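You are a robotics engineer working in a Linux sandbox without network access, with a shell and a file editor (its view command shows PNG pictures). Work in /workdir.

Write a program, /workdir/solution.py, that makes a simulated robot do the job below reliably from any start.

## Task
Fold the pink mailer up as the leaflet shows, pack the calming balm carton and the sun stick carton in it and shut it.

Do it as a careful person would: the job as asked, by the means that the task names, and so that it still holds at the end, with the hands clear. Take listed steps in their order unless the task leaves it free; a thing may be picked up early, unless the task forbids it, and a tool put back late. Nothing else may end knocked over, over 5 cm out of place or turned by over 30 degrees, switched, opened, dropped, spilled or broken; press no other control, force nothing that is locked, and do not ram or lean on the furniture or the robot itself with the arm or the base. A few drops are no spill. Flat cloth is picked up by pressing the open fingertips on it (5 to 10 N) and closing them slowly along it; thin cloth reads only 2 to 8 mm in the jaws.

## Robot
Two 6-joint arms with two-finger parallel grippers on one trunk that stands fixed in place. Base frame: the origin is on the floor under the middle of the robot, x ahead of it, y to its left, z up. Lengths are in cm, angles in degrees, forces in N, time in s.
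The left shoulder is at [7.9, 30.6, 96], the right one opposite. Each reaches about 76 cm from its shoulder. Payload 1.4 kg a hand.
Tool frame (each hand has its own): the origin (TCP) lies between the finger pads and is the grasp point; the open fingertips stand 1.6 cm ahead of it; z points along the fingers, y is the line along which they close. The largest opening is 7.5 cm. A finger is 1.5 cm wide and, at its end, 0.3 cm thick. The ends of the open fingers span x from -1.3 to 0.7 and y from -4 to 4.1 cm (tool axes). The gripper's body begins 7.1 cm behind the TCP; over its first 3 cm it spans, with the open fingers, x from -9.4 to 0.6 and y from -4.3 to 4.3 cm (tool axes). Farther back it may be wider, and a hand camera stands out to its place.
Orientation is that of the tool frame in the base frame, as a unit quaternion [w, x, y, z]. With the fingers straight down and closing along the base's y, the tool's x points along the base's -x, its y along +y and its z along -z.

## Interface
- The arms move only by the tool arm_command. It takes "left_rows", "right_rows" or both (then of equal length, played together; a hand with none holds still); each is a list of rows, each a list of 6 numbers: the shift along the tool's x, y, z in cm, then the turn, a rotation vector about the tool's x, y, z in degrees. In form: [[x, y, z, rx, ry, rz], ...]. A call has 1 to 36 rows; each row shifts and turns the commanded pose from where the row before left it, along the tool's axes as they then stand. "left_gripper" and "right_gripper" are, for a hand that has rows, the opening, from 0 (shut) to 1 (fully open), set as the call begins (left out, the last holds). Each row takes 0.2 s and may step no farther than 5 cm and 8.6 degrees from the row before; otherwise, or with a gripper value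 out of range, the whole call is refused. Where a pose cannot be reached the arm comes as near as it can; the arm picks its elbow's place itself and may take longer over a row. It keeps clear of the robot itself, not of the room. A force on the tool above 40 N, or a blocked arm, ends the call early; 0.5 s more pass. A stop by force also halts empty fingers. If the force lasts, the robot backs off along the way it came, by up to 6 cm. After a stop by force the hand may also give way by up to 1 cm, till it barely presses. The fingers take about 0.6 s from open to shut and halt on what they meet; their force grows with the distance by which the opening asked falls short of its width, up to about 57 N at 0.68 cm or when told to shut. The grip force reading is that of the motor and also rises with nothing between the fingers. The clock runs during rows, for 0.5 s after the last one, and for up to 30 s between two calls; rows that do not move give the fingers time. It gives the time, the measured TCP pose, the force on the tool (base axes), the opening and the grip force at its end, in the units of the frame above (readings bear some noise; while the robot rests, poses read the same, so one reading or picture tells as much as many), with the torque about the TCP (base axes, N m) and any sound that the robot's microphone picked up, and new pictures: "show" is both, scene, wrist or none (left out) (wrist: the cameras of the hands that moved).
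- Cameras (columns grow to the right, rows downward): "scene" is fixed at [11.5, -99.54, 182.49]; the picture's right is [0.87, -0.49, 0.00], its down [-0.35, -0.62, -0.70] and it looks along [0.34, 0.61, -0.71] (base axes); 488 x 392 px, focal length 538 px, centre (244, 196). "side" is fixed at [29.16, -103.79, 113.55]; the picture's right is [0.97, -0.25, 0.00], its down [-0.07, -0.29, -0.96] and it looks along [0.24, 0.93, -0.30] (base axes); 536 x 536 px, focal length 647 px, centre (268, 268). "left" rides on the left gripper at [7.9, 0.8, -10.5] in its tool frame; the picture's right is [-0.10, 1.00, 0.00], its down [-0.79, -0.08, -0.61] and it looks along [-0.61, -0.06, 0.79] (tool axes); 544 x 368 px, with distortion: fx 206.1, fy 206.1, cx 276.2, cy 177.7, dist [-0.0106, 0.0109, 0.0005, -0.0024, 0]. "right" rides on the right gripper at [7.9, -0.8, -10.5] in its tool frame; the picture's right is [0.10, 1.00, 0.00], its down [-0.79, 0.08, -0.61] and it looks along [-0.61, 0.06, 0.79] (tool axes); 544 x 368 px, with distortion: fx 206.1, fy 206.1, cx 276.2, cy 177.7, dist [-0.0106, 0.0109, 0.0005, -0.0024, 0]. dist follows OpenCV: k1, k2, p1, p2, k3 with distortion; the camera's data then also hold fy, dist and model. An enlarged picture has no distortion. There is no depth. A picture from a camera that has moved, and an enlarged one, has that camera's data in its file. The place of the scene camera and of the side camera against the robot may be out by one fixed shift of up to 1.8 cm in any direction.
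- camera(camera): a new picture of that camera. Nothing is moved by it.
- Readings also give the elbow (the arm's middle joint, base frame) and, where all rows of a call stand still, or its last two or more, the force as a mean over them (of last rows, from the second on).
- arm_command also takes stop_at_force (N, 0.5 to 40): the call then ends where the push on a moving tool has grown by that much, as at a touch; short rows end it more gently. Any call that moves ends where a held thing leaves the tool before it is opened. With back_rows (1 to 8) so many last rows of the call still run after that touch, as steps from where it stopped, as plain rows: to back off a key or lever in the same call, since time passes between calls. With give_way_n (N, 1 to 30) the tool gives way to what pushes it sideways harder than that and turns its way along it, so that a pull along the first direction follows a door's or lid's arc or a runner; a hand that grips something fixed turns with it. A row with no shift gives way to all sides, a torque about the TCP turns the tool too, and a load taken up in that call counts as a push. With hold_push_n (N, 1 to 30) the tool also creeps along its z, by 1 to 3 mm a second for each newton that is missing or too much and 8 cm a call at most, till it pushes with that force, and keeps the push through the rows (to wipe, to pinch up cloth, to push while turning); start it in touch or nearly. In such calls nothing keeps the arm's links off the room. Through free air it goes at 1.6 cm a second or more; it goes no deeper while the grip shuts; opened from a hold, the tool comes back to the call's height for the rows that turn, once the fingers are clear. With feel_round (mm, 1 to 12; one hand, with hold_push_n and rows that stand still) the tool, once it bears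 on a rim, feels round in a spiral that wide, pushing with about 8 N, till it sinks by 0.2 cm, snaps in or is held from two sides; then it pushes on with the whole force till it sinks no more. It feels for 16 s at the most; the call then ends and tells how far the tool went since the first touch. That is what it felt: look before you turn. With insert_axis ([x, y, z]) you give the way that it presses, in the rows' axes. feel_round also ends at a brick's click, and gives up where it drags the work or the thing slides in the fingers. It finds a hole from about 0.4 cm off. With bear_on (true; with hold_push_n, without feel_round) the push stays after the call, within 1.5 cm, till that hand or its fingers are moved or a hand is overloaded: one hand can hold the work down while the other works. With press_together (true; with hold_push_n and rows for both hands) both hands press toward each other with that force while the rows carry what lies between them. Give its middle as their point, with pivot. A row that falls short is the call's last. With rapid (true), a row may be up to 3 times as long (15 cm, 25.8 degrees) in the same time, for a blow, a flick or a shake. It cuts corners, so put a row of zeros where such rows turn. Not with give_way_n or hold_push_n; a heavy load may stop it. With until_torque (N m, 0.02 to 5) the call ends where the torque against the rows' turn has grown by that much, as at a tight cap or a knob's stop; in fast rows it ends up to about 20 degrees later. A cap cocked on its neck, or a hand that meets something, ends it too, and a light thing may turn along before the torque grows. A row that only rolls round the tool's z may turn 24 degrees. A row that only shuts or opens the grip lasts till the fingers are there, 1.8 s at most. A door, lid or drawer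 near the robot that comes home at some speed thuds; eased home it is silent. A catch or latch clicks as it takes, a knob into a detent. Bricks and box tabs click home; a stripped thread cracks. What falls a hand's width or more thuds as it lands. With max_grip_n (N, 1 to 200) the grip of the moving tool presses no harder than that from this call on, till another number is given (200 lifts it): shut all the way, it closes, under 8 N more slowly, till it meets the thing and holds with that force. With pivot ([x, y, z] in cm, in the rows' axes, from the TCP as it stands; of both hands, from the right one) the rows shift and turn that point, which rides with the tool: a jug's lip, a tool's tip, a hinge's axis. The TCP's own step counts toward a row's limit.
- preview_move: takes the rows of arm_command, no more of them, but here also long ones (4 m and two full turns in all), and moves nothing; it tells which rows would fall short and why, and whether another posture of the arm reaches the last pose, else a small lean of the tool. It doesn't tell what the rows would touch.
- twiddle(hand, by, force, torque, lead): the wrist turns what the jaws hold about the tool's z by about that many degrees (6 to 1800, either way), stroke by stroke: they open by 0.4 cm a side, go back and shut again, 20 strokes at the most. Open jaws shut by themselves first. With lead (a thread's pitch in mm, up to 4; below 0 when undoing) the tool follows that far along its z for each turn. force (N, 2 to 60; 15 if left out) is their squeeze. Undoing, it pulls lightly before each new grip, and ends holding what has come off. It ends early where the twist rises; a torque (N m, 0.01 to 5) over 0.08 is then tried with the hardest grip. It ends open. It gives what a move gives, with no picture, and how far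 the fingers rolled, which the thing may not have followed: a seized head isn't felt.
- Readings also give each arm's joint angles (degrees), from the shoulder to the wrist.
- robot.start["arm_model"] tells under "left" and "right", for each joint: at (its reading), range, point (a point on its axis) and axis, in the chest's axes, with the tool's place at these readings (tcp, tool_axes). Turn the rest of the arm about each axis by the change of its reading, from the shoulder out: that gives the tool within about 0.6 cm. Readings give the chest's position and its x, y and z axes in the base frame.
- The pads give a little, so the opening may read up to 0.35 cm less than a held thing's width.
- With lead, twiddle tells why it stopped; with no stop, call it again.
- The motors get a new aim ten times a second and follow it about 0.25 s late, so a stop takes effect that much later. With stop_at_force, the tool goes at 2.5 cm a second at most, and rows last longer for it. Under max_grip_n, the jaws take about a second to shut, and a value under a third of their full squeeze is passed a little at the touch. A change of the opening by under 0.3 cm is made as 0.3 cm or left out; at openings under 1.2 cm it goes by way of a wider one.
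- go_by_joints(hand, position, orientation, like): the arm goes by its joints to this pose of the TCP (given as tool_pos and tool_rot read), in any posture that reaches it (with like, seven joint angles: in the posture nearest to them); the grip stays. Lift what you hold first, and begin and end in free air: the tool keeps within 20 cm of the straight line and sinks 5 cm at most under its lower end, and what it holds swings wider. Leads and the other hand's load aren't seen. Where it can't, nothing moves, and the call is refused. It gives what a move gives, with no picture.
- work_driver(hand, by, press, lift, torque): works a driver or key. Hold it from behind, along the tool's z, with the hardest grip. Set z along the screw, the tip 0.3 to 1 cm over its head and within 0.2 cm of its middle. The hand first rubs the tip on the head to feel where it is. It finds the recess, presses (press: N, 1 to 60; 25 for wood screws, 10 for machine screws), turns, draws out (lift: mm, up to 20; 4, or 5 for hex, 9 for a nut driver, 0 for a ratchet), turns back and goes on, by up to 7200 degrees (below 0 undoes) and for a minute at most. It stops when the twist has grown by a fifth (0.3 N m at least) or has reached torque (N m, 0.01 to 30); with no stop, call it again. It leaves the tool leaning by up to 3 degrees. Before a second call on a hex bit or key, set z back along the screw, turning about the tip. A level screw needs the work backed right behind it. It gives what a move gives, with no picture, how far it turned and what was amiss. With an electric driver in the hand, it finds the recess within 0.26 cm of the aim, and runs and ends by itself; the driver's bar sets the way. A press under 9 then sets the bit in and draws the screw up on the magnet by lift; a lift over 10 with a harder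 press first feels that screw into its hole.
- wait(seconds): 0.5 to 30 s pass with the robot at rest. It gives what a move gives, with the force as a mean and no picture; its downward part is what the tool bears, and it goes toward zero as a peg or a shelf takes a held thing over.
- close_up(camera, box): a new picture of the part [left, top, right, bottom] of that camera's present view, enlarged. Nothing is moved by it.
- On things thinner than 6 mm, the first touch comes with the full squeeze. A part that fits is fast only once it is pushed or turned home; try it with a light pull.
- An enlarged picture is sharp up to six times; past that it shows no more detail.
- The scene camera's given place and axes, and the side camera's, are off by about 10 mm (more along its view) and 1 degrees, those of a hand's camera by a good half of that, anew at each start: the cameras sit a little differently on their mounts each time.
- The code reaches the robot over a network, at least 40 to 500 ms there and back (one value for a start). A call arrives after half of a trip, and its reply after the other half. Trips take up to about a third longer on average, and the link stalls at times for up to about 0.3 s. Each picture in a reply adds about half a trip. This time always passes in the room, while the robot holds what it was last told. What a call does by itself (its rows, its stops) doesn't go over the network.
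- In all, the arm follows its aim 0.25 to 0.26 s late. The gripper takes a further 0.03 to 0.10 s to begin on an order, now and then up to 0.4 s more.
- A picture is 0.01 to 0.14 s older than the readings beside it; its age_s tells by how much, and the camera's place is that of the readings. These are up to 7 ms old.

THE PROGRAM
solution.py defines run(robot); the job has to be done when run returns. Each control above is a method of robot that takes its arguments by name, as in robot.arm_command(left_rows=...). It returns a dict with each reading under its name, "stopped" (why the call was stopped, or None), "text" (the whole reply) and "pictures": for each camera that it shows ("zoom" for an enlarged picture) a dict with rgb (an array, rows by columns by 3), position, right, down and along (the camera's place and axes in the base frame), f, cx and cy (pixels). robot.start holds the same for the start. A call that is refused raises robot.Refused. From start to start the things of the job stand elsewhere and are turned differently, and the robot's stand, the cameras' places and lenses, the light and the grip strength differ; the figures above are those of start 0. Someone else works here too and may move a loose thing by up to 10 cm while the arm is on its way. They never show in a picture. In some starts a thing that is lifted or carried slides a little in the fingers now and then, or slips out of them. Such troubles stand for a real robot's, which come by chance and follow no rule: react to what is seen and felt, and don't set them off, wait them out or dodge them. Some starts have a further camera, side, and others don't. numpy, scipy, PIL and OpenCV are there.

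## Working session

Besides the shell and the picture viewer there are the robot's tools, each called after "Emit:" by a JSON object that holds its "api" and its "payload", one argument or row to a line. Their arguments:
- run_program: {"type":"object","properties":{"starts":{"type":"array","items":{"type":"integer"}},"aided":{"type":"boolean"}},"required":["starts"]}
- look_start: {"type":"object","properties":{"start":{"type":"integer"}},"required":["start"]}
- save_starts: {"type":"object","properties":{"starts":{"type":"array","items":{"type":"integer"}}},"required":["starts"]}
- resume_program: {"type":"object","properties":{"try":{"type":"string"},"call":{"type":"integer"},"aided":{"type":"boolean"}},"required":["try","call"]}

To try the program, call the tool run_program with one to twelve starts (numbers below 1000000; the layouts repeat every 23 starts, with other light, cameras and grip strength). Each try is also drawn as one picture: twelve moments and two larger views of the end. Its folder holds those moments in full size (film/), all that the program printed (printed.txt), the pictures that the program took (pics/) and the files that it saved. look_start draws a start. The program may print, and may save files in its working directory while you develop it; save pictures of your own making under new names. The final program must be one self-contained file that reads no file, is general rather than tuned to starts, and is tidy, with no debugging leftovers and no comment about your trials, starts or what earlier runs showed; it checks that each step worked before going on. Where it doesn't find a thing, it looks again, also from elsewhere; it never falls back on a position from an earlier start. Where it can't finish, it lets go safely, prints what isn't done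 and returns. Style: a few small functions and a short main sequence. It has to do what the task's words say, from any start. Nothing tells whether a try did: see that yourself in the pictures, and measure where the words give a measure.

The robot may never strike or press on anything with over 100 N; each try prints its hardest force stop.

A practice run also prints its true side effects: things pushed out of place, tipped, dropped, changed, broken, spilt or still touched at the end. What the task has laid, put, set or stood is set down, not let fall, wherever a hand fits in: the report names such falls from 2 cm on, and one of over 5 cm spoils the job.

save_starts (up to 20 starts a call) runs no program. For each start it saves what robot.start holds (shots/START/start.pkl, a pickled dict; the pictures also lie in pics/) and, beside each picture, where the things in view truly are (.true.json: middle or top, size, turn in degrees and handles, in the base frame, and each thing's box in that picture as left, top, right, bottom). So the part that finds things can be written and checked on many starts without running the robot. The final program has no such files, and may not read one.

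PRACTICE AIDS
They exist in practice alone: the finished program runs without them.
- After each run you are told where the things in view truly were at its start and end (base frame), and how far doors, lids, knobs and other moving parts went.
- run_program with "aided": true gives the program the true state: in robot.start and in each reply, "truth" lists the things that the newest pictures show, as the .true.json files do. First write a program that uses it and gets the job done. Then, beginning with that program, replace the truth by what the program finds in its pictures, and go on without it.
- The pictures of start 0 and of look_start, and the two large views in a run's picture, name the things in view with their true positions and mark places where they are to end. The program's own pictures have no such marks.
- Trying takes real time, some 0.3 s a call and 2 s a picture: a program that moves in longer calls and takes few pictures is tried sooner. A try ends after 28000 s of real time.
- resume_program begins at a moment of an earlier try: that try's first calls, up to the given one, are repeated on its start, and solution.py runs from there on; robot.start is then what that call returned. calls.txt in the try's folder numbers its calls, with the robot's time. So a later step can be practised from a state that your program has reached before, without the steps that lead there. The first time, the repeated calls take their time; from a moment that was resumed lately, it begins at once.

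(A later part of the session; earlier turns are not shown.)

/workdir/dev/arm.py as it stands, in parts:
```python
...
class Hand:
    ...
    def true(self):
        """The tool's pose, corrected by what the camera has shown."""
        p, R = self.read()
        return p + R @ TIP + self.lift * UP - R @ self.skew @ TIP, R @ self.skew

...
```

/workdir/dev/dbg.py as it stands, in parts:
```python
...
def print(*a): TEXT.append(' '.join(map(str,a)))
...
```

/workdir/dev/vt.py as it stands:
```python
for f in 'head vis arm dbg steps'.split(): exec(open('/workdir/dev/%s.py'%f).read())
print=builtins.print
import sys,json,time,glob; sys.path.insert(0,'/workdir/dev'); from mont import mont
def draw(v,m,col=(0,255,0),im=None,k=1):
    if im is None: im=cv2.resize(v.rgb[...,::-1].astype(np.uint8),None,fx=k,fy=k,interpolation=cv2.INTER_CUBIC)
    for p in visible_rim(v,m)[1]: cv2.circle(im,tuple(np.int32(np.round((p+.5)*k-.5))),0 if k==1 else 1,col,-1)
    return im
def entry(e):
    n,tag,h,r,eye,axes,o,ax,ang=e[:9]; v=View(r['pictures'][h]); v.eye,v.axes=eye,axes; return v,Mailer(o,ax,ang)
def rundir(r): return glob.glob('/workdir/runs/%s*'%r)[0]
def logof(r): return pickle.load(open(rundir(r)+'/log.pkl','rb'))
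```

```bash
cd /workdir && sed -n 361,710p dev/steps.py
```

```text
    hand.move(*[at(angle, push=0) for angle in range(150, 59, -15)], at(60, 7, 0, 7), step=2)
    hand.cell.bend({f'{hand.name} {wall} ear': 85})


def fold_ears(hand):
    """An ear that is left standing out would jam the side flap."""
    for enough in (80, 80, 80, 80, 76, 72, 68):
        angles = see_side(hand)
        wall = next((wall for wall in ('back', 'front') if angles[f'{hand.name} {wall} ear'] < enough), None)
        if not wall:
            return
        fold_ear(hand, wall)
    raise Trouble('the ears do not stay in')


def raise_side(hand):
    """Gets a finger under the side flap while the other hand lifts the box, and sets the flap upright."""
    holder, outer = hand.other, hand.name + ' outer'
    if hand.cell.mailer.angles[hand.name + ' inner'] > 30:
        return hand.move(*[hand.pose(x, -3.8, z, 55, 28, point=(.05, -3.7, 1.85))
                           for x, z in ((24, 6), (18, 2), (12, 3))], step=1.5, grip=7.4)
    hand.move(hand.pose(25, -3.8, 8, 55, 18), hand.pose(24, -3.8, 2, 55, 18), grip=0)
    down = holder.aim
    holder.move(holder.above(3.5), step=1)
    peek(hand, 'lifted')  #D
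    hand.move(hand.pose(23.5, -3.8, 1, 55, 18), hand.pose(19.5, -3.8, 1, 55, 18, push=(-1, 0, 0)), step=1.5)
    holder.move(down, step=1)
    peek(hand, 'under')  #D
    hand.trace([([8.83, -1, 0] + behind(a, r, .45), (55, 28, 0), TIP, (-2 * sin(a), 0, 2 * cos(a)), 0)
                for a, r in ((20, 10.5), (45, 9), (70, 8), (90, 7.4))], 16)
    if hand.gauge({outer: (0, 90)})[outer] < 50:
        raise Trouble('the side flap does not come up')


def roll_side(hand):
    """Rolls the inner wall over the ears with one finger, while the other keeps the outer wall upright."""
    def cup(angle, lean, grip):
        at = A([8.83 - .69 * sin(angle / 2) - 4.5 * sin(angle) + .2 * cos(angle), -1,
                6.45 + .69 * cos(angle / 2) + 4.5 * cos(angle) + .2 * sin(angle)])
        return at, (lean, 28, 0), (.05, grip / 2, 1.85), (-2.5 * cos(angle), 0, -2.5 * sin(angle)), grip
    hand.trace([cup(*k) for k in ((28, 55, 7.4), (44, 52, 7.4), (60, 45, 7), (75, 38, 6.6), (90, 28, 6.2),
                                  (105, 20, 5.8), (120, 14, 5.3), (135, 10, 4.6), (150, 6, 3.7))], 16)


def astride(hand, z, push=(0, 0, 0), rock=0, y=3, pitch=48):
    """The fingers on both sides of the doubled wall, so slanted that the gripper's crossbar can bear on it."""
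    mailer = hand.cell.mailer
    wall = Mailer(mailer.origin + mailer.axes @ [8.48 * hand.side, 0, 4], mailer.axes @ rv([0, rock * hand.side, 0]))
    return hand.pose(0, y, z - 4, 0, pitch, point=(0, 0, 1.85), push=push, frame=wall)


def pinch_side(hand):
    """Shuts the fingers on the doubled wall. Rocking them then draws its tabs off the floor, where they jam."""
    for rock, squeeze in ((0, 12), (-8, 30), (-10, 30), (-12, 40), (-12, 40)):
        hand.move(astride(hand, 2.6, rock=rock), grip=3.2, step=1, max_grip_n=200)
        hand.move(*[hand.aim] * 5, grip=0, max_grip_n=squeeze)
        hand.move(astride(hand, 3.4, rock=-rock / 3), astride(hand, 3.2), step=1, turn=2)
        peek(hand, 'pinched', (0, 0, 1.85), hand.width())  #D
        if hand.width() < 1.15:
            hand.move(astride(hand, 2.1), step=.5, grip=1.3, max_grip_n=200)
            return hand.move(*[hand.aim] * 4, grip=.88)     # just enough to keep the tabs over their slots
    raise Trouble('the side wall does not close up')


def press_side(hand, force):
    """Bears on the doubled wall with the crossbar and rolls that inward, which drives the tabs home."""
    push = hand.press(lambda push: astride(hand, 1.3, push), force)
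    for rock in (-4, -8, -11):
        if not hand.cell.clicks:
            hand.move(astride(hand, 1.3, (0, 0, -push), rock), turn=2)
    peek(hand, 'rocked', (0, 0, 1.85), (hand.width(), round(push)))  #D
    hand.move(*[astride(hand, 1.3, (-inward, 0, -push), -6) for inward in (0, 5, 5)], grip=2.4, step=.4)
    peek(hand, 'seated', (0, 0, 1.85))  #D


def latch_side(hand):
    """Locks the tabs. They get home only when the ears lie low, that is, with the front and back wall upright."""
    cell = hand.cell
    hand.move(astride(hand, 3.2, y=-1, pitch=28), astride(hand, 3.2), grip=3, step=1)
    for force in (27, 30, 31, 31):
        pinch_side(hand)
        if cell.mailer.angles[hand.other.name + ' top'] < 80 and not cell.clicks:
            right_back_wall(hand.other)
        with contextlib.suppress(Trouble):
            press_side(hand, force)
        hand.move(astride(hand, 2.8), step=1, turn=3)
        if cell.clicks:
            break
    hand.move(astride(hand, 5, y=0, pitch=40), astride(hand, 10, y=-4, pitch=30), hand.pose(12, -6, 18, 0, 28), grip=3)


def side_wall(hand, outer, top, inner):
    return {hand.name + ' outer': outer, hand.name + ' top': top, hand.name + ' inner': inner}


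def close_side(hand):
    cell = hand.cell
    locked, sprung = side_wall(hand, 90, 85, 95), side_wall(hand, 52, 40, 68)
    hold(hand.other)
    if cell.mailer.angles[hand.name + ' inner'] < 30:
        fold_ears(hand)
    raise_side(hand)
    cell.bend(sprung)
    cell.clicks = 0
    roll_side(hand)
    latch_side(hand)
    let_go(hand.other)
    if not cell.clicks or hand.choose(locked, sprung) is sprung:
        raise Trouble('the side wall is not locked')
    cell.bend({name: 90 for name in ('front', 'back', hand.name + ' front ear', hand.name + ' back ear')})
    go_home([hand])


# ---------------------------------------------------------------- packing
def pack(hand, name):
    """Sets a carton down in the hand's own half of the box."""
    cell = hand.cell
    pitch = pick_up(hand, name, (25, 20, 30, 15))
    place = A([5 - CARTONS[name][0] / 2, 0, 0])

    def at(z, offset=0):
        return hand.pose(*(place - offset + [0, -.4 * sin(pitch), z]), 0, pitch)
    hand.move(at(3, A([-19, 2, 0])), at(9.5, A([-15, 2, 0])), at(9.5), step=2)
    check_held(hand, name)
    view = hand.view()
    carton, miss = find_carton(view, name, TABLE + hand.where()[2] - GRASP)
    saw_carton(hand, name, view, carton, miss, 0, pitch)  #D
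    offset = (carton.origin - cell.mailer.origin) @ cell.mailer.axes * [hand.side, 1, 1] - hand.where()
    print('   in hand', offset, miss, hand.width())  #D
    hand.look('lid', view=view)
    offset = A([0, .6 * (offset[1] - .4 * sin(pitch)), 0]) * (miss < .5)
    hand.move(at(9.5, offset), at(GRASP + .4, offset), step=1, stop_at_force=14)
    peek(hand, 'set')  #D
    check_held(hand, name)
    hand.move(hand.aim, hand.aim, grip=hand.width() + 1.1, max_grip_n=200)
    hand.move(at(11, offset), step=2)
    view = hand.view()
    carton, miss = find_carton(view, name, TABLE + 2 * HALF)
    saw_carton(hand, name, view, carton, miss, 0, pitch)  #D
    go_home([hand])


# ---------------------------------------------------------------- wings, tuck flap and lid
def see_lid(hand):
    """The angles of the lid and the tuck flap, seen from the side."""
    hand.move(hand.pose(20, -1, 17, 40, 10), grip=0)
    angles = hand.gauge({'lid': (-50, 50), 'tuck': (0, 100)})
    return angles['lid'], angles['tuck']


def see_wings(hand):
    """The angles of the wings, seen from the front."""
    hand.move(hand.pose(16, -8, 22, 0, 25), hand.pose(0, -5, 20, 0, 28), grip=0)
    angles = hand.gauge({'lid': (-50, 30), 'left wing': (-9, 120), 'right wing': (-9, 120)})
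    go_home([hand])
    return angles


def crease_tuck(hand):
    """Pinches the tuck flap by its corner and bends it over, leaving it spring enough to hold the lid."""
    def at(lid, tuck, away=0):
        place, into = outside('tuck', 5.7 + .75 * away, 26 + .65 * away, {'back': 90, 'lid': lid, 'tuck': tuck})
        return hand.pose(*(place + .6 * into), 49, np.clip(lid + tuck, 0, 84), -90, TCP)
    hold(hand.other)
    lid, tuck = see_lid(hand)
    hand.move(hand.pose(20, 4, 24, 49, 0, -60), *[at(lid, tuck, away) for away in (7, 3, 0)], grip=OPEN)
    hand.move(hand.aim, grip=0, max_grip_n=20)
    if not .1 < hand.width() < .7:
        raise Trouble('the tuck flap is not in the hand')
    hand.move(*[at(-29, angle) for angle in (*np.linspace(tuck, 113, 8), 113, 100, 85, 70)],
              at(-15, 60), at(0, 55), at(18, 52), at(18, 52), at(0, 55), turn=5)
    hand.move(hand.aim, hand.aim, grip=OPEN, max_grip_n=200)
    hand.move(at(0, 55, 7), hand.pose(20, 0, 22, 49, 10, -60))
    if see_lid(hand)[1] < 40:
        raise Trouble('the tuck flap does not stay bent')
    go_home([hand])
    let_go(hand.other)


def start_wing(hand):
    """Pinches a wing and turns it about its crease, which leaves the lid where it is."""
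    lid, wing = see_lid(hand)[0], hand.cell.mailer.angles[hand.name + ' wing']

    def at(angle, away=0, lid=0):
        mailer = hand.cell.mailer
        crease = mailer.origin + mailer.axes @ [7.72 * hand.side, 5.65 - 7 * sin(lid), 0]
        return hand.pose(3.5 + away, 0, 13.3 + away / 2, 58, 0, 90, TCP,
                         frame=Mailer(crease, mailer.axes @ Rz(-angle * hand.side)))
    hand.move(at(wing, 8, lid), at(wing, 4, lid), at(wing, 0, lid), at(wing), grip=OPEN)
    hand.move(hand.aim, grip=0, max_grip_n=20)
    peek(hand, 'pinched', TCP, hand.width())  #D
    if not .1 < hand.width() < .7:
        raise Trouble('the wing is not in the hand')
    hand.move(*[at(angle) for angle in (*np.linspace(wing, 82, 6), 82, 65, 50)], turn=5)
    hand.move(hand.aim, hand.aim, grip=4, max_grip_n=200)
    hand.move(at(50, 4), at(45, 8))
    hand.cell.bend({hand.name + ' wing': 38})


def fold_wing(hand):
    """Swings a wing in with one open finger and pinches it flat on the lid, for it springs back by half."""
    def place(x, y, z, push=(0, 0, 0), grip=OPEN):
        y -= 6 * sin(hand.cell.mailer.angles['lid'])
        return A([x, y, z]), (58, 0, -90), (.05, -grip / 2, 1.85), push, grip

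    def pose(*at):
        at, facing, point, *_ = place(*at)
        return hand.pose(*at, *facing, point)
    see_lid(hand)
    hand.move(hand.pose(20, 4, 17, 55, 5, -60), pose(17, 5, 13.5), pose(13.5, 4.8, 12), grip=OPEN)
    hand.look('lid', hand.name + ' wing')
    gauged(hand, ('lid', hand.name + ' wing'))  #D
    hand.trace([place(11.4, 3.2, 11.9, (-.5, -1, 0)), place(10.4, 1.7, 11.9, (-1.5, -2, 0)),
                place(9.2, 1.2, 12.1, (-2.5, -1, 0)), place(7.8, 1.3, 12.5, (-2.5, 0, 0)),
                place(6.4, 2.1, 12.8, (-2.5, 1, 0)), place(5.3, 3, 12.8, (-2, 2, 0), 5),
                place(4.6, 4, 12.8, (-1, 1, 0), 3)], 16)
    hand.move(*[hand.aim] * 8, grip=0, max_grip_n=25)
    peek(hand, 'flat', TIP, hand.width())  #D
    hand.cell.bend({hand.name + ' wing': 95 if hand.width() > .5 else 20})
    hand.move(*[pose(x, y, 12.8, (0, 0, 0), 5) for x, y in ((5.3, 3), (6.4, 2.4), (8, 2.2), (10, 2.3), (14, 2.5))],
              pose(18, 2, 15), hand.pose(20, 0, 17, 50, 10, -45), step=1, grip=5, max_grip_n=200)


def fold_wings(cell):
    for _ in range(5):
        angles = see_wings(cell.right)
        hand = min(cell.hands, key=lambda hand: angles[hand.name + ' wing'])
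        if angles[hand.name + ' wing'] > 84:
            return
        hold(hand.other)
        if angles[hand.name + ' wing'] < 28:
            start_wing(hand)
        fold_wing(hand)
        go_home([hand])
        let_go(hand.other)
    raise Trouble('the wings do not stay in')


def see_top(hand):
    """The angle of the lid when it is down, seen from the side."""
    hand.move(hand.pose(12, -2, 14, 30, 8), hand.pose(15, -1, 8, 45, 10), grip=0)
    return hand.gauge({'lid': (42, 90), 'tuck': (42, 90)})['lid']


def steer_tuck(hand):
    """Brings the lid down with one finger on it and one on the tuck flap, which so enters behind the front wall."""
    def cup(lid, tuck, force):
        place, into = outside('tuck', 0, 22.91 + radius, {'back': 90, 'lid': lid, 'tuck': tuck})
        grip = min(2 * radius * cos(tuck / 2) + .5 * sin(tuck / 2) + .3, OPEN)
        return place + .35 * into, (28, max(lid + tuck / 2 - 90, 10), 90), (.05, grip / 2, 1.85), force * into, grip

    def on_lid(lid):
        place, into = outside('lid', 0, 19.5, {'back': 90, 'lid': lid})
        return place + .35 * into, (28, 5, 90), (.05, -2.75, 1.85), 3 * into, 5.5
    (lid, tuck), radius = see_lid(hand), 4.7
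    at, facing, point, *_ = cup(lid, tuck, 0)
    hand.move(hand.pose(15, -2, 22, 35, 12, 60), hand.pose(*(at + 2 * UP), *facing, point), grip=OPEN)
    hand.look('lid', 'tuck')
    for leg in (((lid, tuck, 0), (15, 62, 1), (30, 72, 1.5)), ((39, 83, 2), (45, 95, 2.5))):
        way = [cup(*k) for k in leg]
        hand.trace(way, 16)
        hand.cell.bend({'lid': leg[-1][0], 'tuck': leg[-1][1]})
        hand.look('lid', 'tuck')
        gauged(hand, ('lid', 'tuck'))  #D
        crease = outside('tuck', 0, 22.91, hand.cell.mailer.angles)[0]
        radius = np.clip(norm((hand.where(way[-1][2]) - crease)[1:]), 2.5, 4.4)
    hand.trace([cup(lid, tuck, 3) for lid, tuck in ((49, 109), (53, 118), (58, 120), (63, 119), (68, 116))], 16)
    hand.trace([on_lid(lid) for lid in (76, 86)], 16)
    hand.move(hand.above(2), step=1)
    peek(hand, 'off')  #D


def shut_lid(cell):
    hand, backstop = cell.right, cell.left
    see_lid(backstop)
    way = [backstop.pose(17, 7, 8, 55), *[backstop.pose(x, 7.8, 2.5, 52, -3) for x in (13, 0)]]
    backstop.move(*way, backstop.pose(0, 6.1, 2.5, 52, -6), step=1.5)
    steer_tuck(hand)
    backstop.move(backstop.pose(0, 9, 2.5, 52, -3), backstop.pose(13, 8.5, 2.5, 52, -3), way[0], step=2)
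    go_home([backstop])
    cell.bend({'lid': 90, 'tuck': 90})
    if see_top(hand) > 62:
        hand.move(hand.pose(10, -3.5, 12, 20, 10), hand.pose(0, -3.5, 10, 0, 10))
        hand.press(lambda push: hand.pose(0, -3.5, 6.7, 0, 10, push=push), 8)
        hand.move(hand.above(4), step=1)
    lid = see_top(hand)
    go_home([hand])
    allnow(cell)  #D
    if lid < 82:
        raise Trouble('the lid does not stay shut')


# ---------------------------------------------------------------- the job
def withdraw(cell):
    """Sets down a carton that is still held, lets go and takes the hands away."""
    for hand in cell.hands:
        with contextlib.suppress(Trouble, cell.robot.Refused):
            if 3 < hand.width() < 4.8 and cell.reading[hand.name + '_finger_force'] > 4:
                hand.move(hand.above(GRASP - hand.where()[2]), step=1, stop_at_force=8)
    for hand in sorted(cell.hands, key=lambda hand: hand.force()[2]):
        with contextlib.suppress(Trouble, cell.robot.Refused):
            hand.move(hand.above(0), grip=max(hand.width(), 5.5), max_grip_n=200)
            hand.move(hand.above(7), step=2)
        with contextlib.suppress(Trouble, cell.robot.Refused):
            go_home([hand])


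def attempt(cell, step, *arguments):
    """Does a step, and anew if it goes wrong; tells whether it has worked."""
    if checkpoint(cell, step): return True  #D
    for tries in range(3):
        try:
            if tries:
                with contextlib.suppress(Trouble):
                    find_mailer(cell)
            step(*arguments)
            return True
        except (Trouble, cell.robot.Refused) as trouble:
            print(f'{step.__name__}: {trouble}')
            failed(cell, step, trouble)  #D
            withdraw(cell)
    return False


def run(robot):
    cell = Cell(robot)
    left, right = cell.hands
    job = [('checking the cameras', calibrate, cell),
           ('finding the mailer', find_mailer, cell),
           ('laying the calming balm aside', park, left, 'calming balm'),
           ('laying the sun stick aside', park, right, 'sun stick'),
           ('placing the blank', lay_sideways, cell),
           ('folding the front wall', crease_front, cell),
           ('lifting the lid', raise_tuck, cell),
           ('folding the back wall', crease_back, cell),
           ('turning the mailer round', face_robot, cell),
           ('folding the right side', close_side, right),
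           ('folding the left side', close_side, left),
           ('packing the calming balm', pack, left, 'calming balm'),
           ('packing the sun stick', pack, right, 'sun stick'),
           ('folding the tuck flap', crease_tuck, right),
           ('folding the wings', fold_wings, cell),
           ('shutting the lid', shut_lid, cell)]
    while job and attempt(cell, *job[0][1:]):
        job.pop(0)
    print('Not done: ' + ', '.join(what for what, *_ in job) if job else 'The mailer is packed and shut.')
```

```bash
cd /workdir; cat dev/rl.sh dev/ed.py dev/lv.py; ls runs | tail -12
```

```text
#!/bin/bash
# rl.sh RUN FROM TO : compact log
sed -n "/== $2/,/== $3/p" /workdir/runs/$1/log.txt | grep -v -e ' e90 ' -e ' e160 ' -e ' lifted ' -e ' under ' | sed 's/; the commanded.*//; s/  */ /g' | cut -c1-${4:-150}
def rep(f,a,b):
    p='/workdir/dev/%s.py'%f; s=open(p).read(); assert s.count(a)==1,(s.count(a),a); open(p,'w').write(s.replace(a,b))
def fn(f,name,new):
    import re
    p='/workdir/dev/%s.py'%f; s=open(p).read(); m=re.search(r'^def %s\(.*?(?=\n\n\n|\Z)'%name,s,re.S|re.M); open(p,'w').write(s[:m.start()]+new.strip('\n')+s[m.end():])
# python3 dev/lv.py [+] RUN:n ... -> m0.png
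exec(open('/workdir/dev/vt.py').read())
ims=[]
for a in sys.argv[1:]:
    if ':' not in a: continue
    r,n=a.split(':')
    for e in logof(r):
        if str(e[0]) in n.split(','):
            v,m=entry(e); im=draw(v,m) if '+' in sys.argv else v.rgb[...,::-1].astype(np.uint8).copy(); cv2.putText(im,'%d %s'%e[:2],(4,16),0,.6,(0,255,255),2); ims.append(im)
mont(ims,'/workdir/m0.png',min(3,len(ims)),.8 if len(ims)>2 else 1)
077_start26
077_start28
077_start29
077_start31
078_start29
079_start29
080_start28
081_start28
082_start28
083_start28
084_start28
085_start28
```

```bash
cd /workdir && ls *.png | head -50; ls start0/pics; cat start0/pics/000_scene.json | head -40; nproc
```

```text
m0.png
m1.png
ortho.png
000_left.json
000_left.png
000_right.json
000_right.png
000_scene.json
000_scene.png
000_side.json
000_side.png
{"position": [11.5, -99.54, 182.49], "right": [0.8731, -0.4876, 0.0], "down": [-0.3471, -0.6216, -0.7023], "along": [0.3424, 0.6131, -0.7119], "f": 538.5, "cx": 244.0, "cy": 196.0, "age_s": 0.055}2
```

View /workdir/start0/pics/000_scene.png

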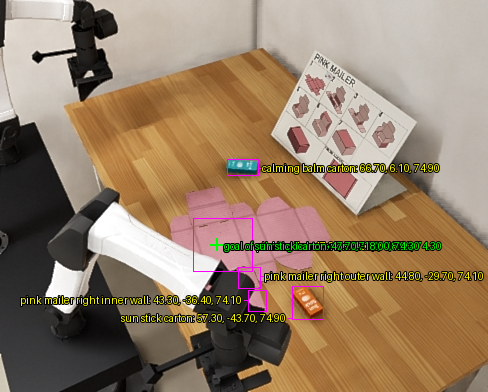

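```bash
cd /workdir && ls runs | head -8; ls runs/001*/pics | head -30; ls runs/000*/pics 2>/dev/null | head; cat shots/0/pics/000_scene.true.json | head -c 2500
```

```text
003_start1
004_start21
005_start1
006_start21
007_start21
008_start21
009_start21
010_start21
{"time_s": 0.0, "things": [{"name": "pink mailer", "centre": [47.3, -17.9, 74.1], "size": [17.6, 11.3, 0.3], "yaw": -102.0, "tilt": 0, "foot_top_z": [74.0, 74.3], "box": [193, 218, 252, 271]}, {"name": "calming balm carton", "centre": [66.7, 6.1, 74.9], "size": [4.2, 9.0, 1.9], "yaw": -125.0, "tilt": 0, "foot_top_z": [74.0, 75.9], "box": [227, 159, 258, 175]}, {"name": "pink mailer inside", "top": [47.7, -18.0, 74.3], "size": [13.2, 8.6], "yaw": -102.0}, {"name": "sun stick carton", "centre": [57.3, -43.7, 74.9], "size": [3.6, 7.5, 1.9], "yaw": -177.0, "tilt": 0, "foot_top_z": [74.0, 75.9], "box": [292, 286, 323, 319]}, {"name": "pink mailer right inner wall", "centre": [43.3, -36.4, 74.1], "handles": [[42.8, -38.7, 74.1]], "moves": "turns", "axis": [-0.98, 0.21, 0.0], "pivot": [44.0, -33.4, 74.1], "now": 0.0, "shut_open": [90.0, 0.0], "box": [248, 290, 266, 311]}, {"name": "pink mailer right wall top", "centre": [44.1, -33.1, 74.1], "moves": "turns", "axis": [-0.98, 0.21, 0.0], "pivot": [44.1, -32.7, 74.1], "now": 0.0, "shut_open": [90.0, 0.0]}, {"name": "pink mailer right front ear", "centre": [36.5, -26.8, 74.1], "handles": [[36.5, -28.8, 74.1]], "moves": "turns", "axis": [-0.98, 0.21, 0.0], "pivot": [36.9, -24.3, 74.1], "now": -0.0, "shut_open": [90.0, 0.0]}, {"name": "pink mailer right outer wall", "centre": [44.8, -29.7, 74.1], "moves": "turns", "axis": [-0.98, 0.21, 0.0], "pivot": [45.5, -26.6, 74.1], "now": -0.0, "shut_open": [90.0, 0.0], "box": [238, 267, 260, 288]}]}ls: cannot access 'runs/001*/pics':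 No such file or directory
```

```bash
cd /workdir && ls runs/003*/pics runs/004*/pics | head -40; ls tries 2>/dev/null | head; python3 - <<'E'
import json
d=json.load(open('shots/0/pics/000_scene.true.json'))
print([k for k in d]); 
for t in d['things']: print(t['name'], {k:v for k,v in t.items() if k in('shut_open','goal')})
E
```

```text
runs/003_start1/pics:
000_left.json
000_left.png
000_right.json
000_right.png
000_scene.json
000_scene.png
000_side.json
000_side.png
001_zoom.json
001_zoom.png
002_zoom.json
002_zoom.png
003_zoom.json
003_zoom.png
004_zoom.json
004_zoom.png
005_zoom.json
005_zoom.png
006_zoom.json
006_zoom.png
007_side.json
007_side.png

runs/004_start21/pics:
000_left.json
000_left.png
000_right.json
000_right.png
000_scene.json
000_scene.png
000_side.json
000_side.png
015_left.json
015_left.png
015_right.json
015_right.png
015_scene.json
015_scene.png
016_side.json
['time_s', 'things']
pink mailer {}
calming balm carton {}
pink mailer inside {}
sun stick carton {}
pink mailer right inner wall {'shut_open': [90.0, 0.0]}
pink mailer right wall top {'shut_open': [90.0, 0.0]}
pink mailer right front ear {'shut_open': [90.0, 0.0]}
pink mailer right outer wall {'shut_open': [90.0, 0.0]}
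```

```bash
cd /workdir && python3 dev/mont.py 3 0.8 runs/003_start1/pics/00[1-6]_zoom.png; ls -la m0.png m1.png; cat dev/mont.py
```

```text
-rw-r--r-- 1 agent agent 1145854 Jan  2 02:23 m0.png
-rw-r--r-- 1 agent agent  541829 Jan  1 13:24 m1.png
import cv2,numpy as np,sys,os
def mont(files,out,cols=3,scale=1.0,label=True):
    ims=[cv2.imread(x) if isinstance(x,str) else x for x in files]
    if scale!=1: ims=[cv2.resize(i,None,fx=scale,fy=scale,interpolation=cv2.INTER_AREA if scale<1 else cv2.INTER_CUBIC) for i in ims]
    for i,f in zip(ims,files):
        if isinstance(f,str) and label: cv2.putText(i,os.path.basename(f)[:-4],(3,14),0,.5,(0,255,255),1)
    H=max(i.shape[0] for i in ims); W=max(i.shape[1] for i in ims)
    ims=[cv2.copyMakeBorder(i,0,H-i.shape[0],0,W-i.shape[1],0) for i in ims]
    while len(ims)%cols: ims.append(ims[0]*0)
    cv2.imwrite(out,np.vstack([np.hstack(ims[i:i+cols]) for i in range(0,len(ims),cols)]))
if __name__=='__main__':
    mont(sys.argv[3:],'/workdir/m0.png',int(sys.argv[1]),float(sys.argv[2]))
```

View /workdir/m0.png

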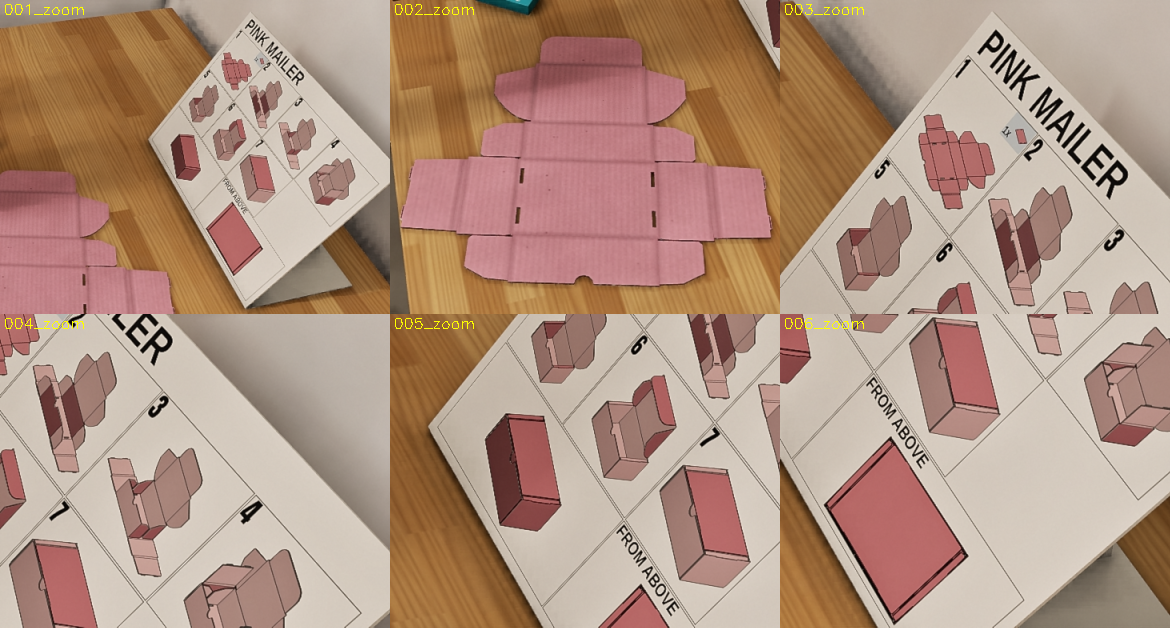

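```bash
cd /workdir && grep -h -e 'carton is not' -e 'held thing' -e 'in hand' -e ' miss ' runs/0[67]*/log.txt | cut -c1-170 | tail -50; cat dev/t.py; ls runs/077_start24
```

```text
31 sun miss 0.18 err [0.1 0.6] 7 (0, 10)
33 sun miss 0.15 err [-0.   0.1] 7 (0, 10)
19 cal miss 0.40 err [-0.3  0.6] -7 (0, -30)
  !! 285 latch_side stopped in row 10 (left hand): the held thing left the tool; the commanded pose is now the measured  []
  !! 309 roll_side stopped in row 2 (right hand): the held thing left the tool; the commanded pose is now the measured  []
  !! 311 roll_side stopped in row 1 (right hand): the held thing left the tool; the commanded pose is now the measured  []
  !! 313 roll_side stopped in row 1 (right hand): the held thing left the tool; the commanded pose is now the measured  []
19 cal miss 0.09 err [ 2.  -1.9] 2 (-8, 40)
21 cal miss 0.19 err [ 1.6 -1.3] -1 (-8, 40)
  !! 25 park stopped in row 22 (left hand): the held thing left the tool; the commanded pose is now the measured  []
37 sun miss 0.11 err [ 1.  -0.3] 4 (0, -30)
39 sun miss 0.30 err [ 1.7 -0.3] 4 (0, -20)
41 sun miss 0.10 err [ 0.9 -0.4] 6 (0, -10)
43 sun miss 0.17 err [-0.4 -0.1] 5 (0, 10)
  !! 325 roll_side stopped in row 1 (right hand): the held thing left the tool; the commanded pose is now the measured  []
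527 cal miss 0.28 err [-0.6 -1. ] -0 (0, 25)
   in hand [-0.  -0.7 -0.7] 0.28011100846916415 4.14
532 cal miss 0.71 err [ 2.3 -1. ] 1 (0, 25)
   in hand [ 0.1 -0.2 -0.7] 0.26378717058794987 3.49
549 sun miss 0.31 err [0.9 0.5] -0 (0, 25)
430 cal miss 0.38 err [-0.5  0.1] -2 (0, 25)
   in hand [-0.1 -0.6 -0.7] 0.37765870724153416 4.1
435 cal miss 0.64 err [ 2.4 -0.3] 0 (0, 25)
440 sun miss 0.22 err [-0.5  0.2] 4 (0, 25)
   in hand [-0.   1.5 -0.7] 0.22077710577269277 3.51
452 sun miss 0.62 err [ 2.6 -0.6] -2 (0, 25)
   in hand [-0.1 -0.  -0.7] 0.2544168816716984 4.1
563 cal miss 0.46 err [ 1.5 -0.8] 1 (0, 25)
   in hand [ 0.2  0.6 -0.7] 0.06115581086401841 3.53
580 sun miss 0.53 err [ 2.2 -0.3] 0 (0, 25)
328 cal miss 0.20 err [ 1.  -0.6] 0 (0, 25)
   in hand [-0.2  0.3 -0.7] 0.17072346475044164 4.16
340 cal miss 0.57 err [2.8 0.3] -1 (0, 25)
   in hand [ 0.2  0.3 -0.7] 0.11008168511750187 3.56
357 sun miss 0.42 err [ 1.8 -0.2] 1 (0, 25)
  !! 338 pinch_side stopped in row 3 (left hand): the held thing left the tool; the commanded pose is now the measured o []
  !! 352 latch_side stopped in row 10 (left hand): the held thing left the tool; the commanded pose is now the measured  []
  !! 311 latch_side stopped in row 5 (left hand): the held thing left the tool; the commanded pose is now the measured o []
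341 cal miss 0.18 err [ 0.6 -1. ] 1 (0, 25)
   in hand [-0.2  0.4 -0.7] 0.0810973984025465 4.12
353 cal miss 1.02 err [4.  0.5] 1 (0, 25)
   in hand [ 0.3 -2.4 -0.7] 0.1576236964712 3.7
370 sun miss 0.73 err [ 2.1 -0.1] -3 (0, 25)
  !! 385 crease_tuck stopped in row 12 (right hand): the held thing left the tool; the commanded pose is now the measured []
17 cal miss 0.15 err [0.4 1.3] 2 (0, 0)
19 cal miss 0.15 err [0.1 1.1] 2 (0, 0)
   in hand [-0.1  0.3 -0.7] 0.18123527272390788 4.11
383 cal miss 0.78 err [2.9 0.2] -1 (0, 25)
   in hand [ 0.1  0.4 -0.7] 0.07953420014421995 3.57
400 sun miss 0.72 err [2.6 0.5] -1 (0, 25)
exec(open('/workdir/dev/vt.py').read())
for r in sorted(glob.glob('/workdir/runs/07[37]_*')):
    L=pickle.load(open(r+'/log.pkl','rb'))
    for i,e in enumerate(L):
        if e[1]!='raise_side': continue
        prev=[p for p in L[:i] if p[1] in('see_side','hold')][-1]
        v,m=entry(e); h=e[2]; O,W=h+' outer',h+' top'
        g=Mailer([*prev[6][:2],TABLE],Rz(heading(prev[7])),{**prev[8],O:80,W:0,h+' inner':0})
        seen=fit(v,g,doubt=(1.,2.))[0]
        for name,(lo,hi) in 2*[(O,(0,90)),(W,(0,110))]:
            seen=max((seen.bent({name:a}) for a in np.arange(lo,hi+1,3.)),key=lambda m:agreement(v,m))
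        m,q=fit(v,g.bent(seen.angles),(O,W),doubt=(1.,2.))
        t=thing(e[3],'pink mailer')
        print(r[-11:],e[0],'O %.0f(%.0f) W %.0f(%.0f) q%.2f'%(m.angles[O],e[9][O],m.angles[W],e[9][W],q),m.origin-t['centre'],(e[6]-t['centre']))
calls.txt
film
film.png
log.pkl
log.txt
pics
printed.txt
snap.pkl
solution.py
```

```bash
cd /workdir && grep -l 'park stopped' runs/*/log.txt; f=$(grep -l 'park stopped' runs/*/log.txt | head -1); head -30 $f | cut -c1-200; d=$(dirname $f); tail -20 $d/printed.txt | cut -c1-300; sed -n 18,30p $d/calls.txt | cut -c1-200
```

```text
runs/073_start23/log.txt
== calibrate.1 0 t0
[[-0.2 -0.6  0.5 -0.2  0.2 -0.1]
 [-0.  -0.5  0.5 -0.1  0.3 -0. ]
 [-0.2 -0.6  0.5 -0.2  0.4 -0.1]]
== find_mailer.1 9 t10
13 find_mailer l q0.64 d4.5,3  # M47.3,-17.9 y-102 t0 
== park.1 13 t13
19 cal miss 0.09 err [ 2.  -1.9] 2 (-8, 40)
21 cal miss 0.19 err [ 1.6 -1.3] -1 (-8, 40)
  !! 25 park stopped in row 22 (left hand): the held thing left the tool; the commanded pose is now the measured  []
  !! 28 park  ["left (row 1: the arm can't take that pose from this posture; short by 0.0 cm and 3.0 degrees)"]
== park.2 31 t47
37 sun miss 0.11 err [ 1.  -0.3] 4 (0, -30)
39 sun miss 0.30 err [ 1.7 -0.3] 4 (0, -20)
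41 sun miss 0.10 err [ 0.9 -0.4] 6 (0, -10)
43 sun miss 0.17 err [-0.4 -0.1] 5 (0, 10)
== lay_sideways.1 51 t83
54 stroke r q0.81 d0.7,3  
56 stroke r q0.85 d0.9,1  # M42.2,-8.2 y-99 t0 
61 stroke r q0.87 d0.6,1  # M38.4,2.7 y-130 t0 
66 stroke r q0.73 d1.1,1  # M40.3,3.0 y-151 t0 
71 stroke r q0.89 d0.9,1  # M41.1,3.2 y-164 t0 
76 stroke r q0.77 d0.4,1  # M40.9,3.7 y-169 t0 
81 stroke r q0.77 d0.3,1  # M40.7,3.8 y-172 t0 
86 stroke r q0.79 d0.3,1  # M40.7,4.0 y-174 t0 
91 stroke r q0.80 d0.4,1  # M40.7,4.1 y-176 t0 
== crease_front.1 91 t164
   peeled 12 27
109 peel l q0.79 d0.3,0  # F=11
   peeled 12 58
close_side@289:the wall is not in the hand
close_side@337:the wall is not in the hand
shut_lid@697:a pose is out of reach
shut_lid@722:a pose is out of reach
  FAILED [('shut_lid', 1288), ('move', 476), ('move', 380)]
725  t=1285 F=89 B=91 L=79 T=99 lG=-23 rG=97 lFE=90 lBE=90 lO=90 lW=92 lI=87 rW=79 
18 22.1 s arm_command
19 22.4 s camera
20 24.4 s arm_command
21 24.6 s camera
22 28.3 s arm_command
23 31.4 s arm_command
24 32.6 s arm_command
25 37.6 s arm_command
26 39.2 s arm_command
27 40.6 s arm_command
28 42.3 s arm_command
29 43.3 s arm_command
30 44.5 s arm_command
```

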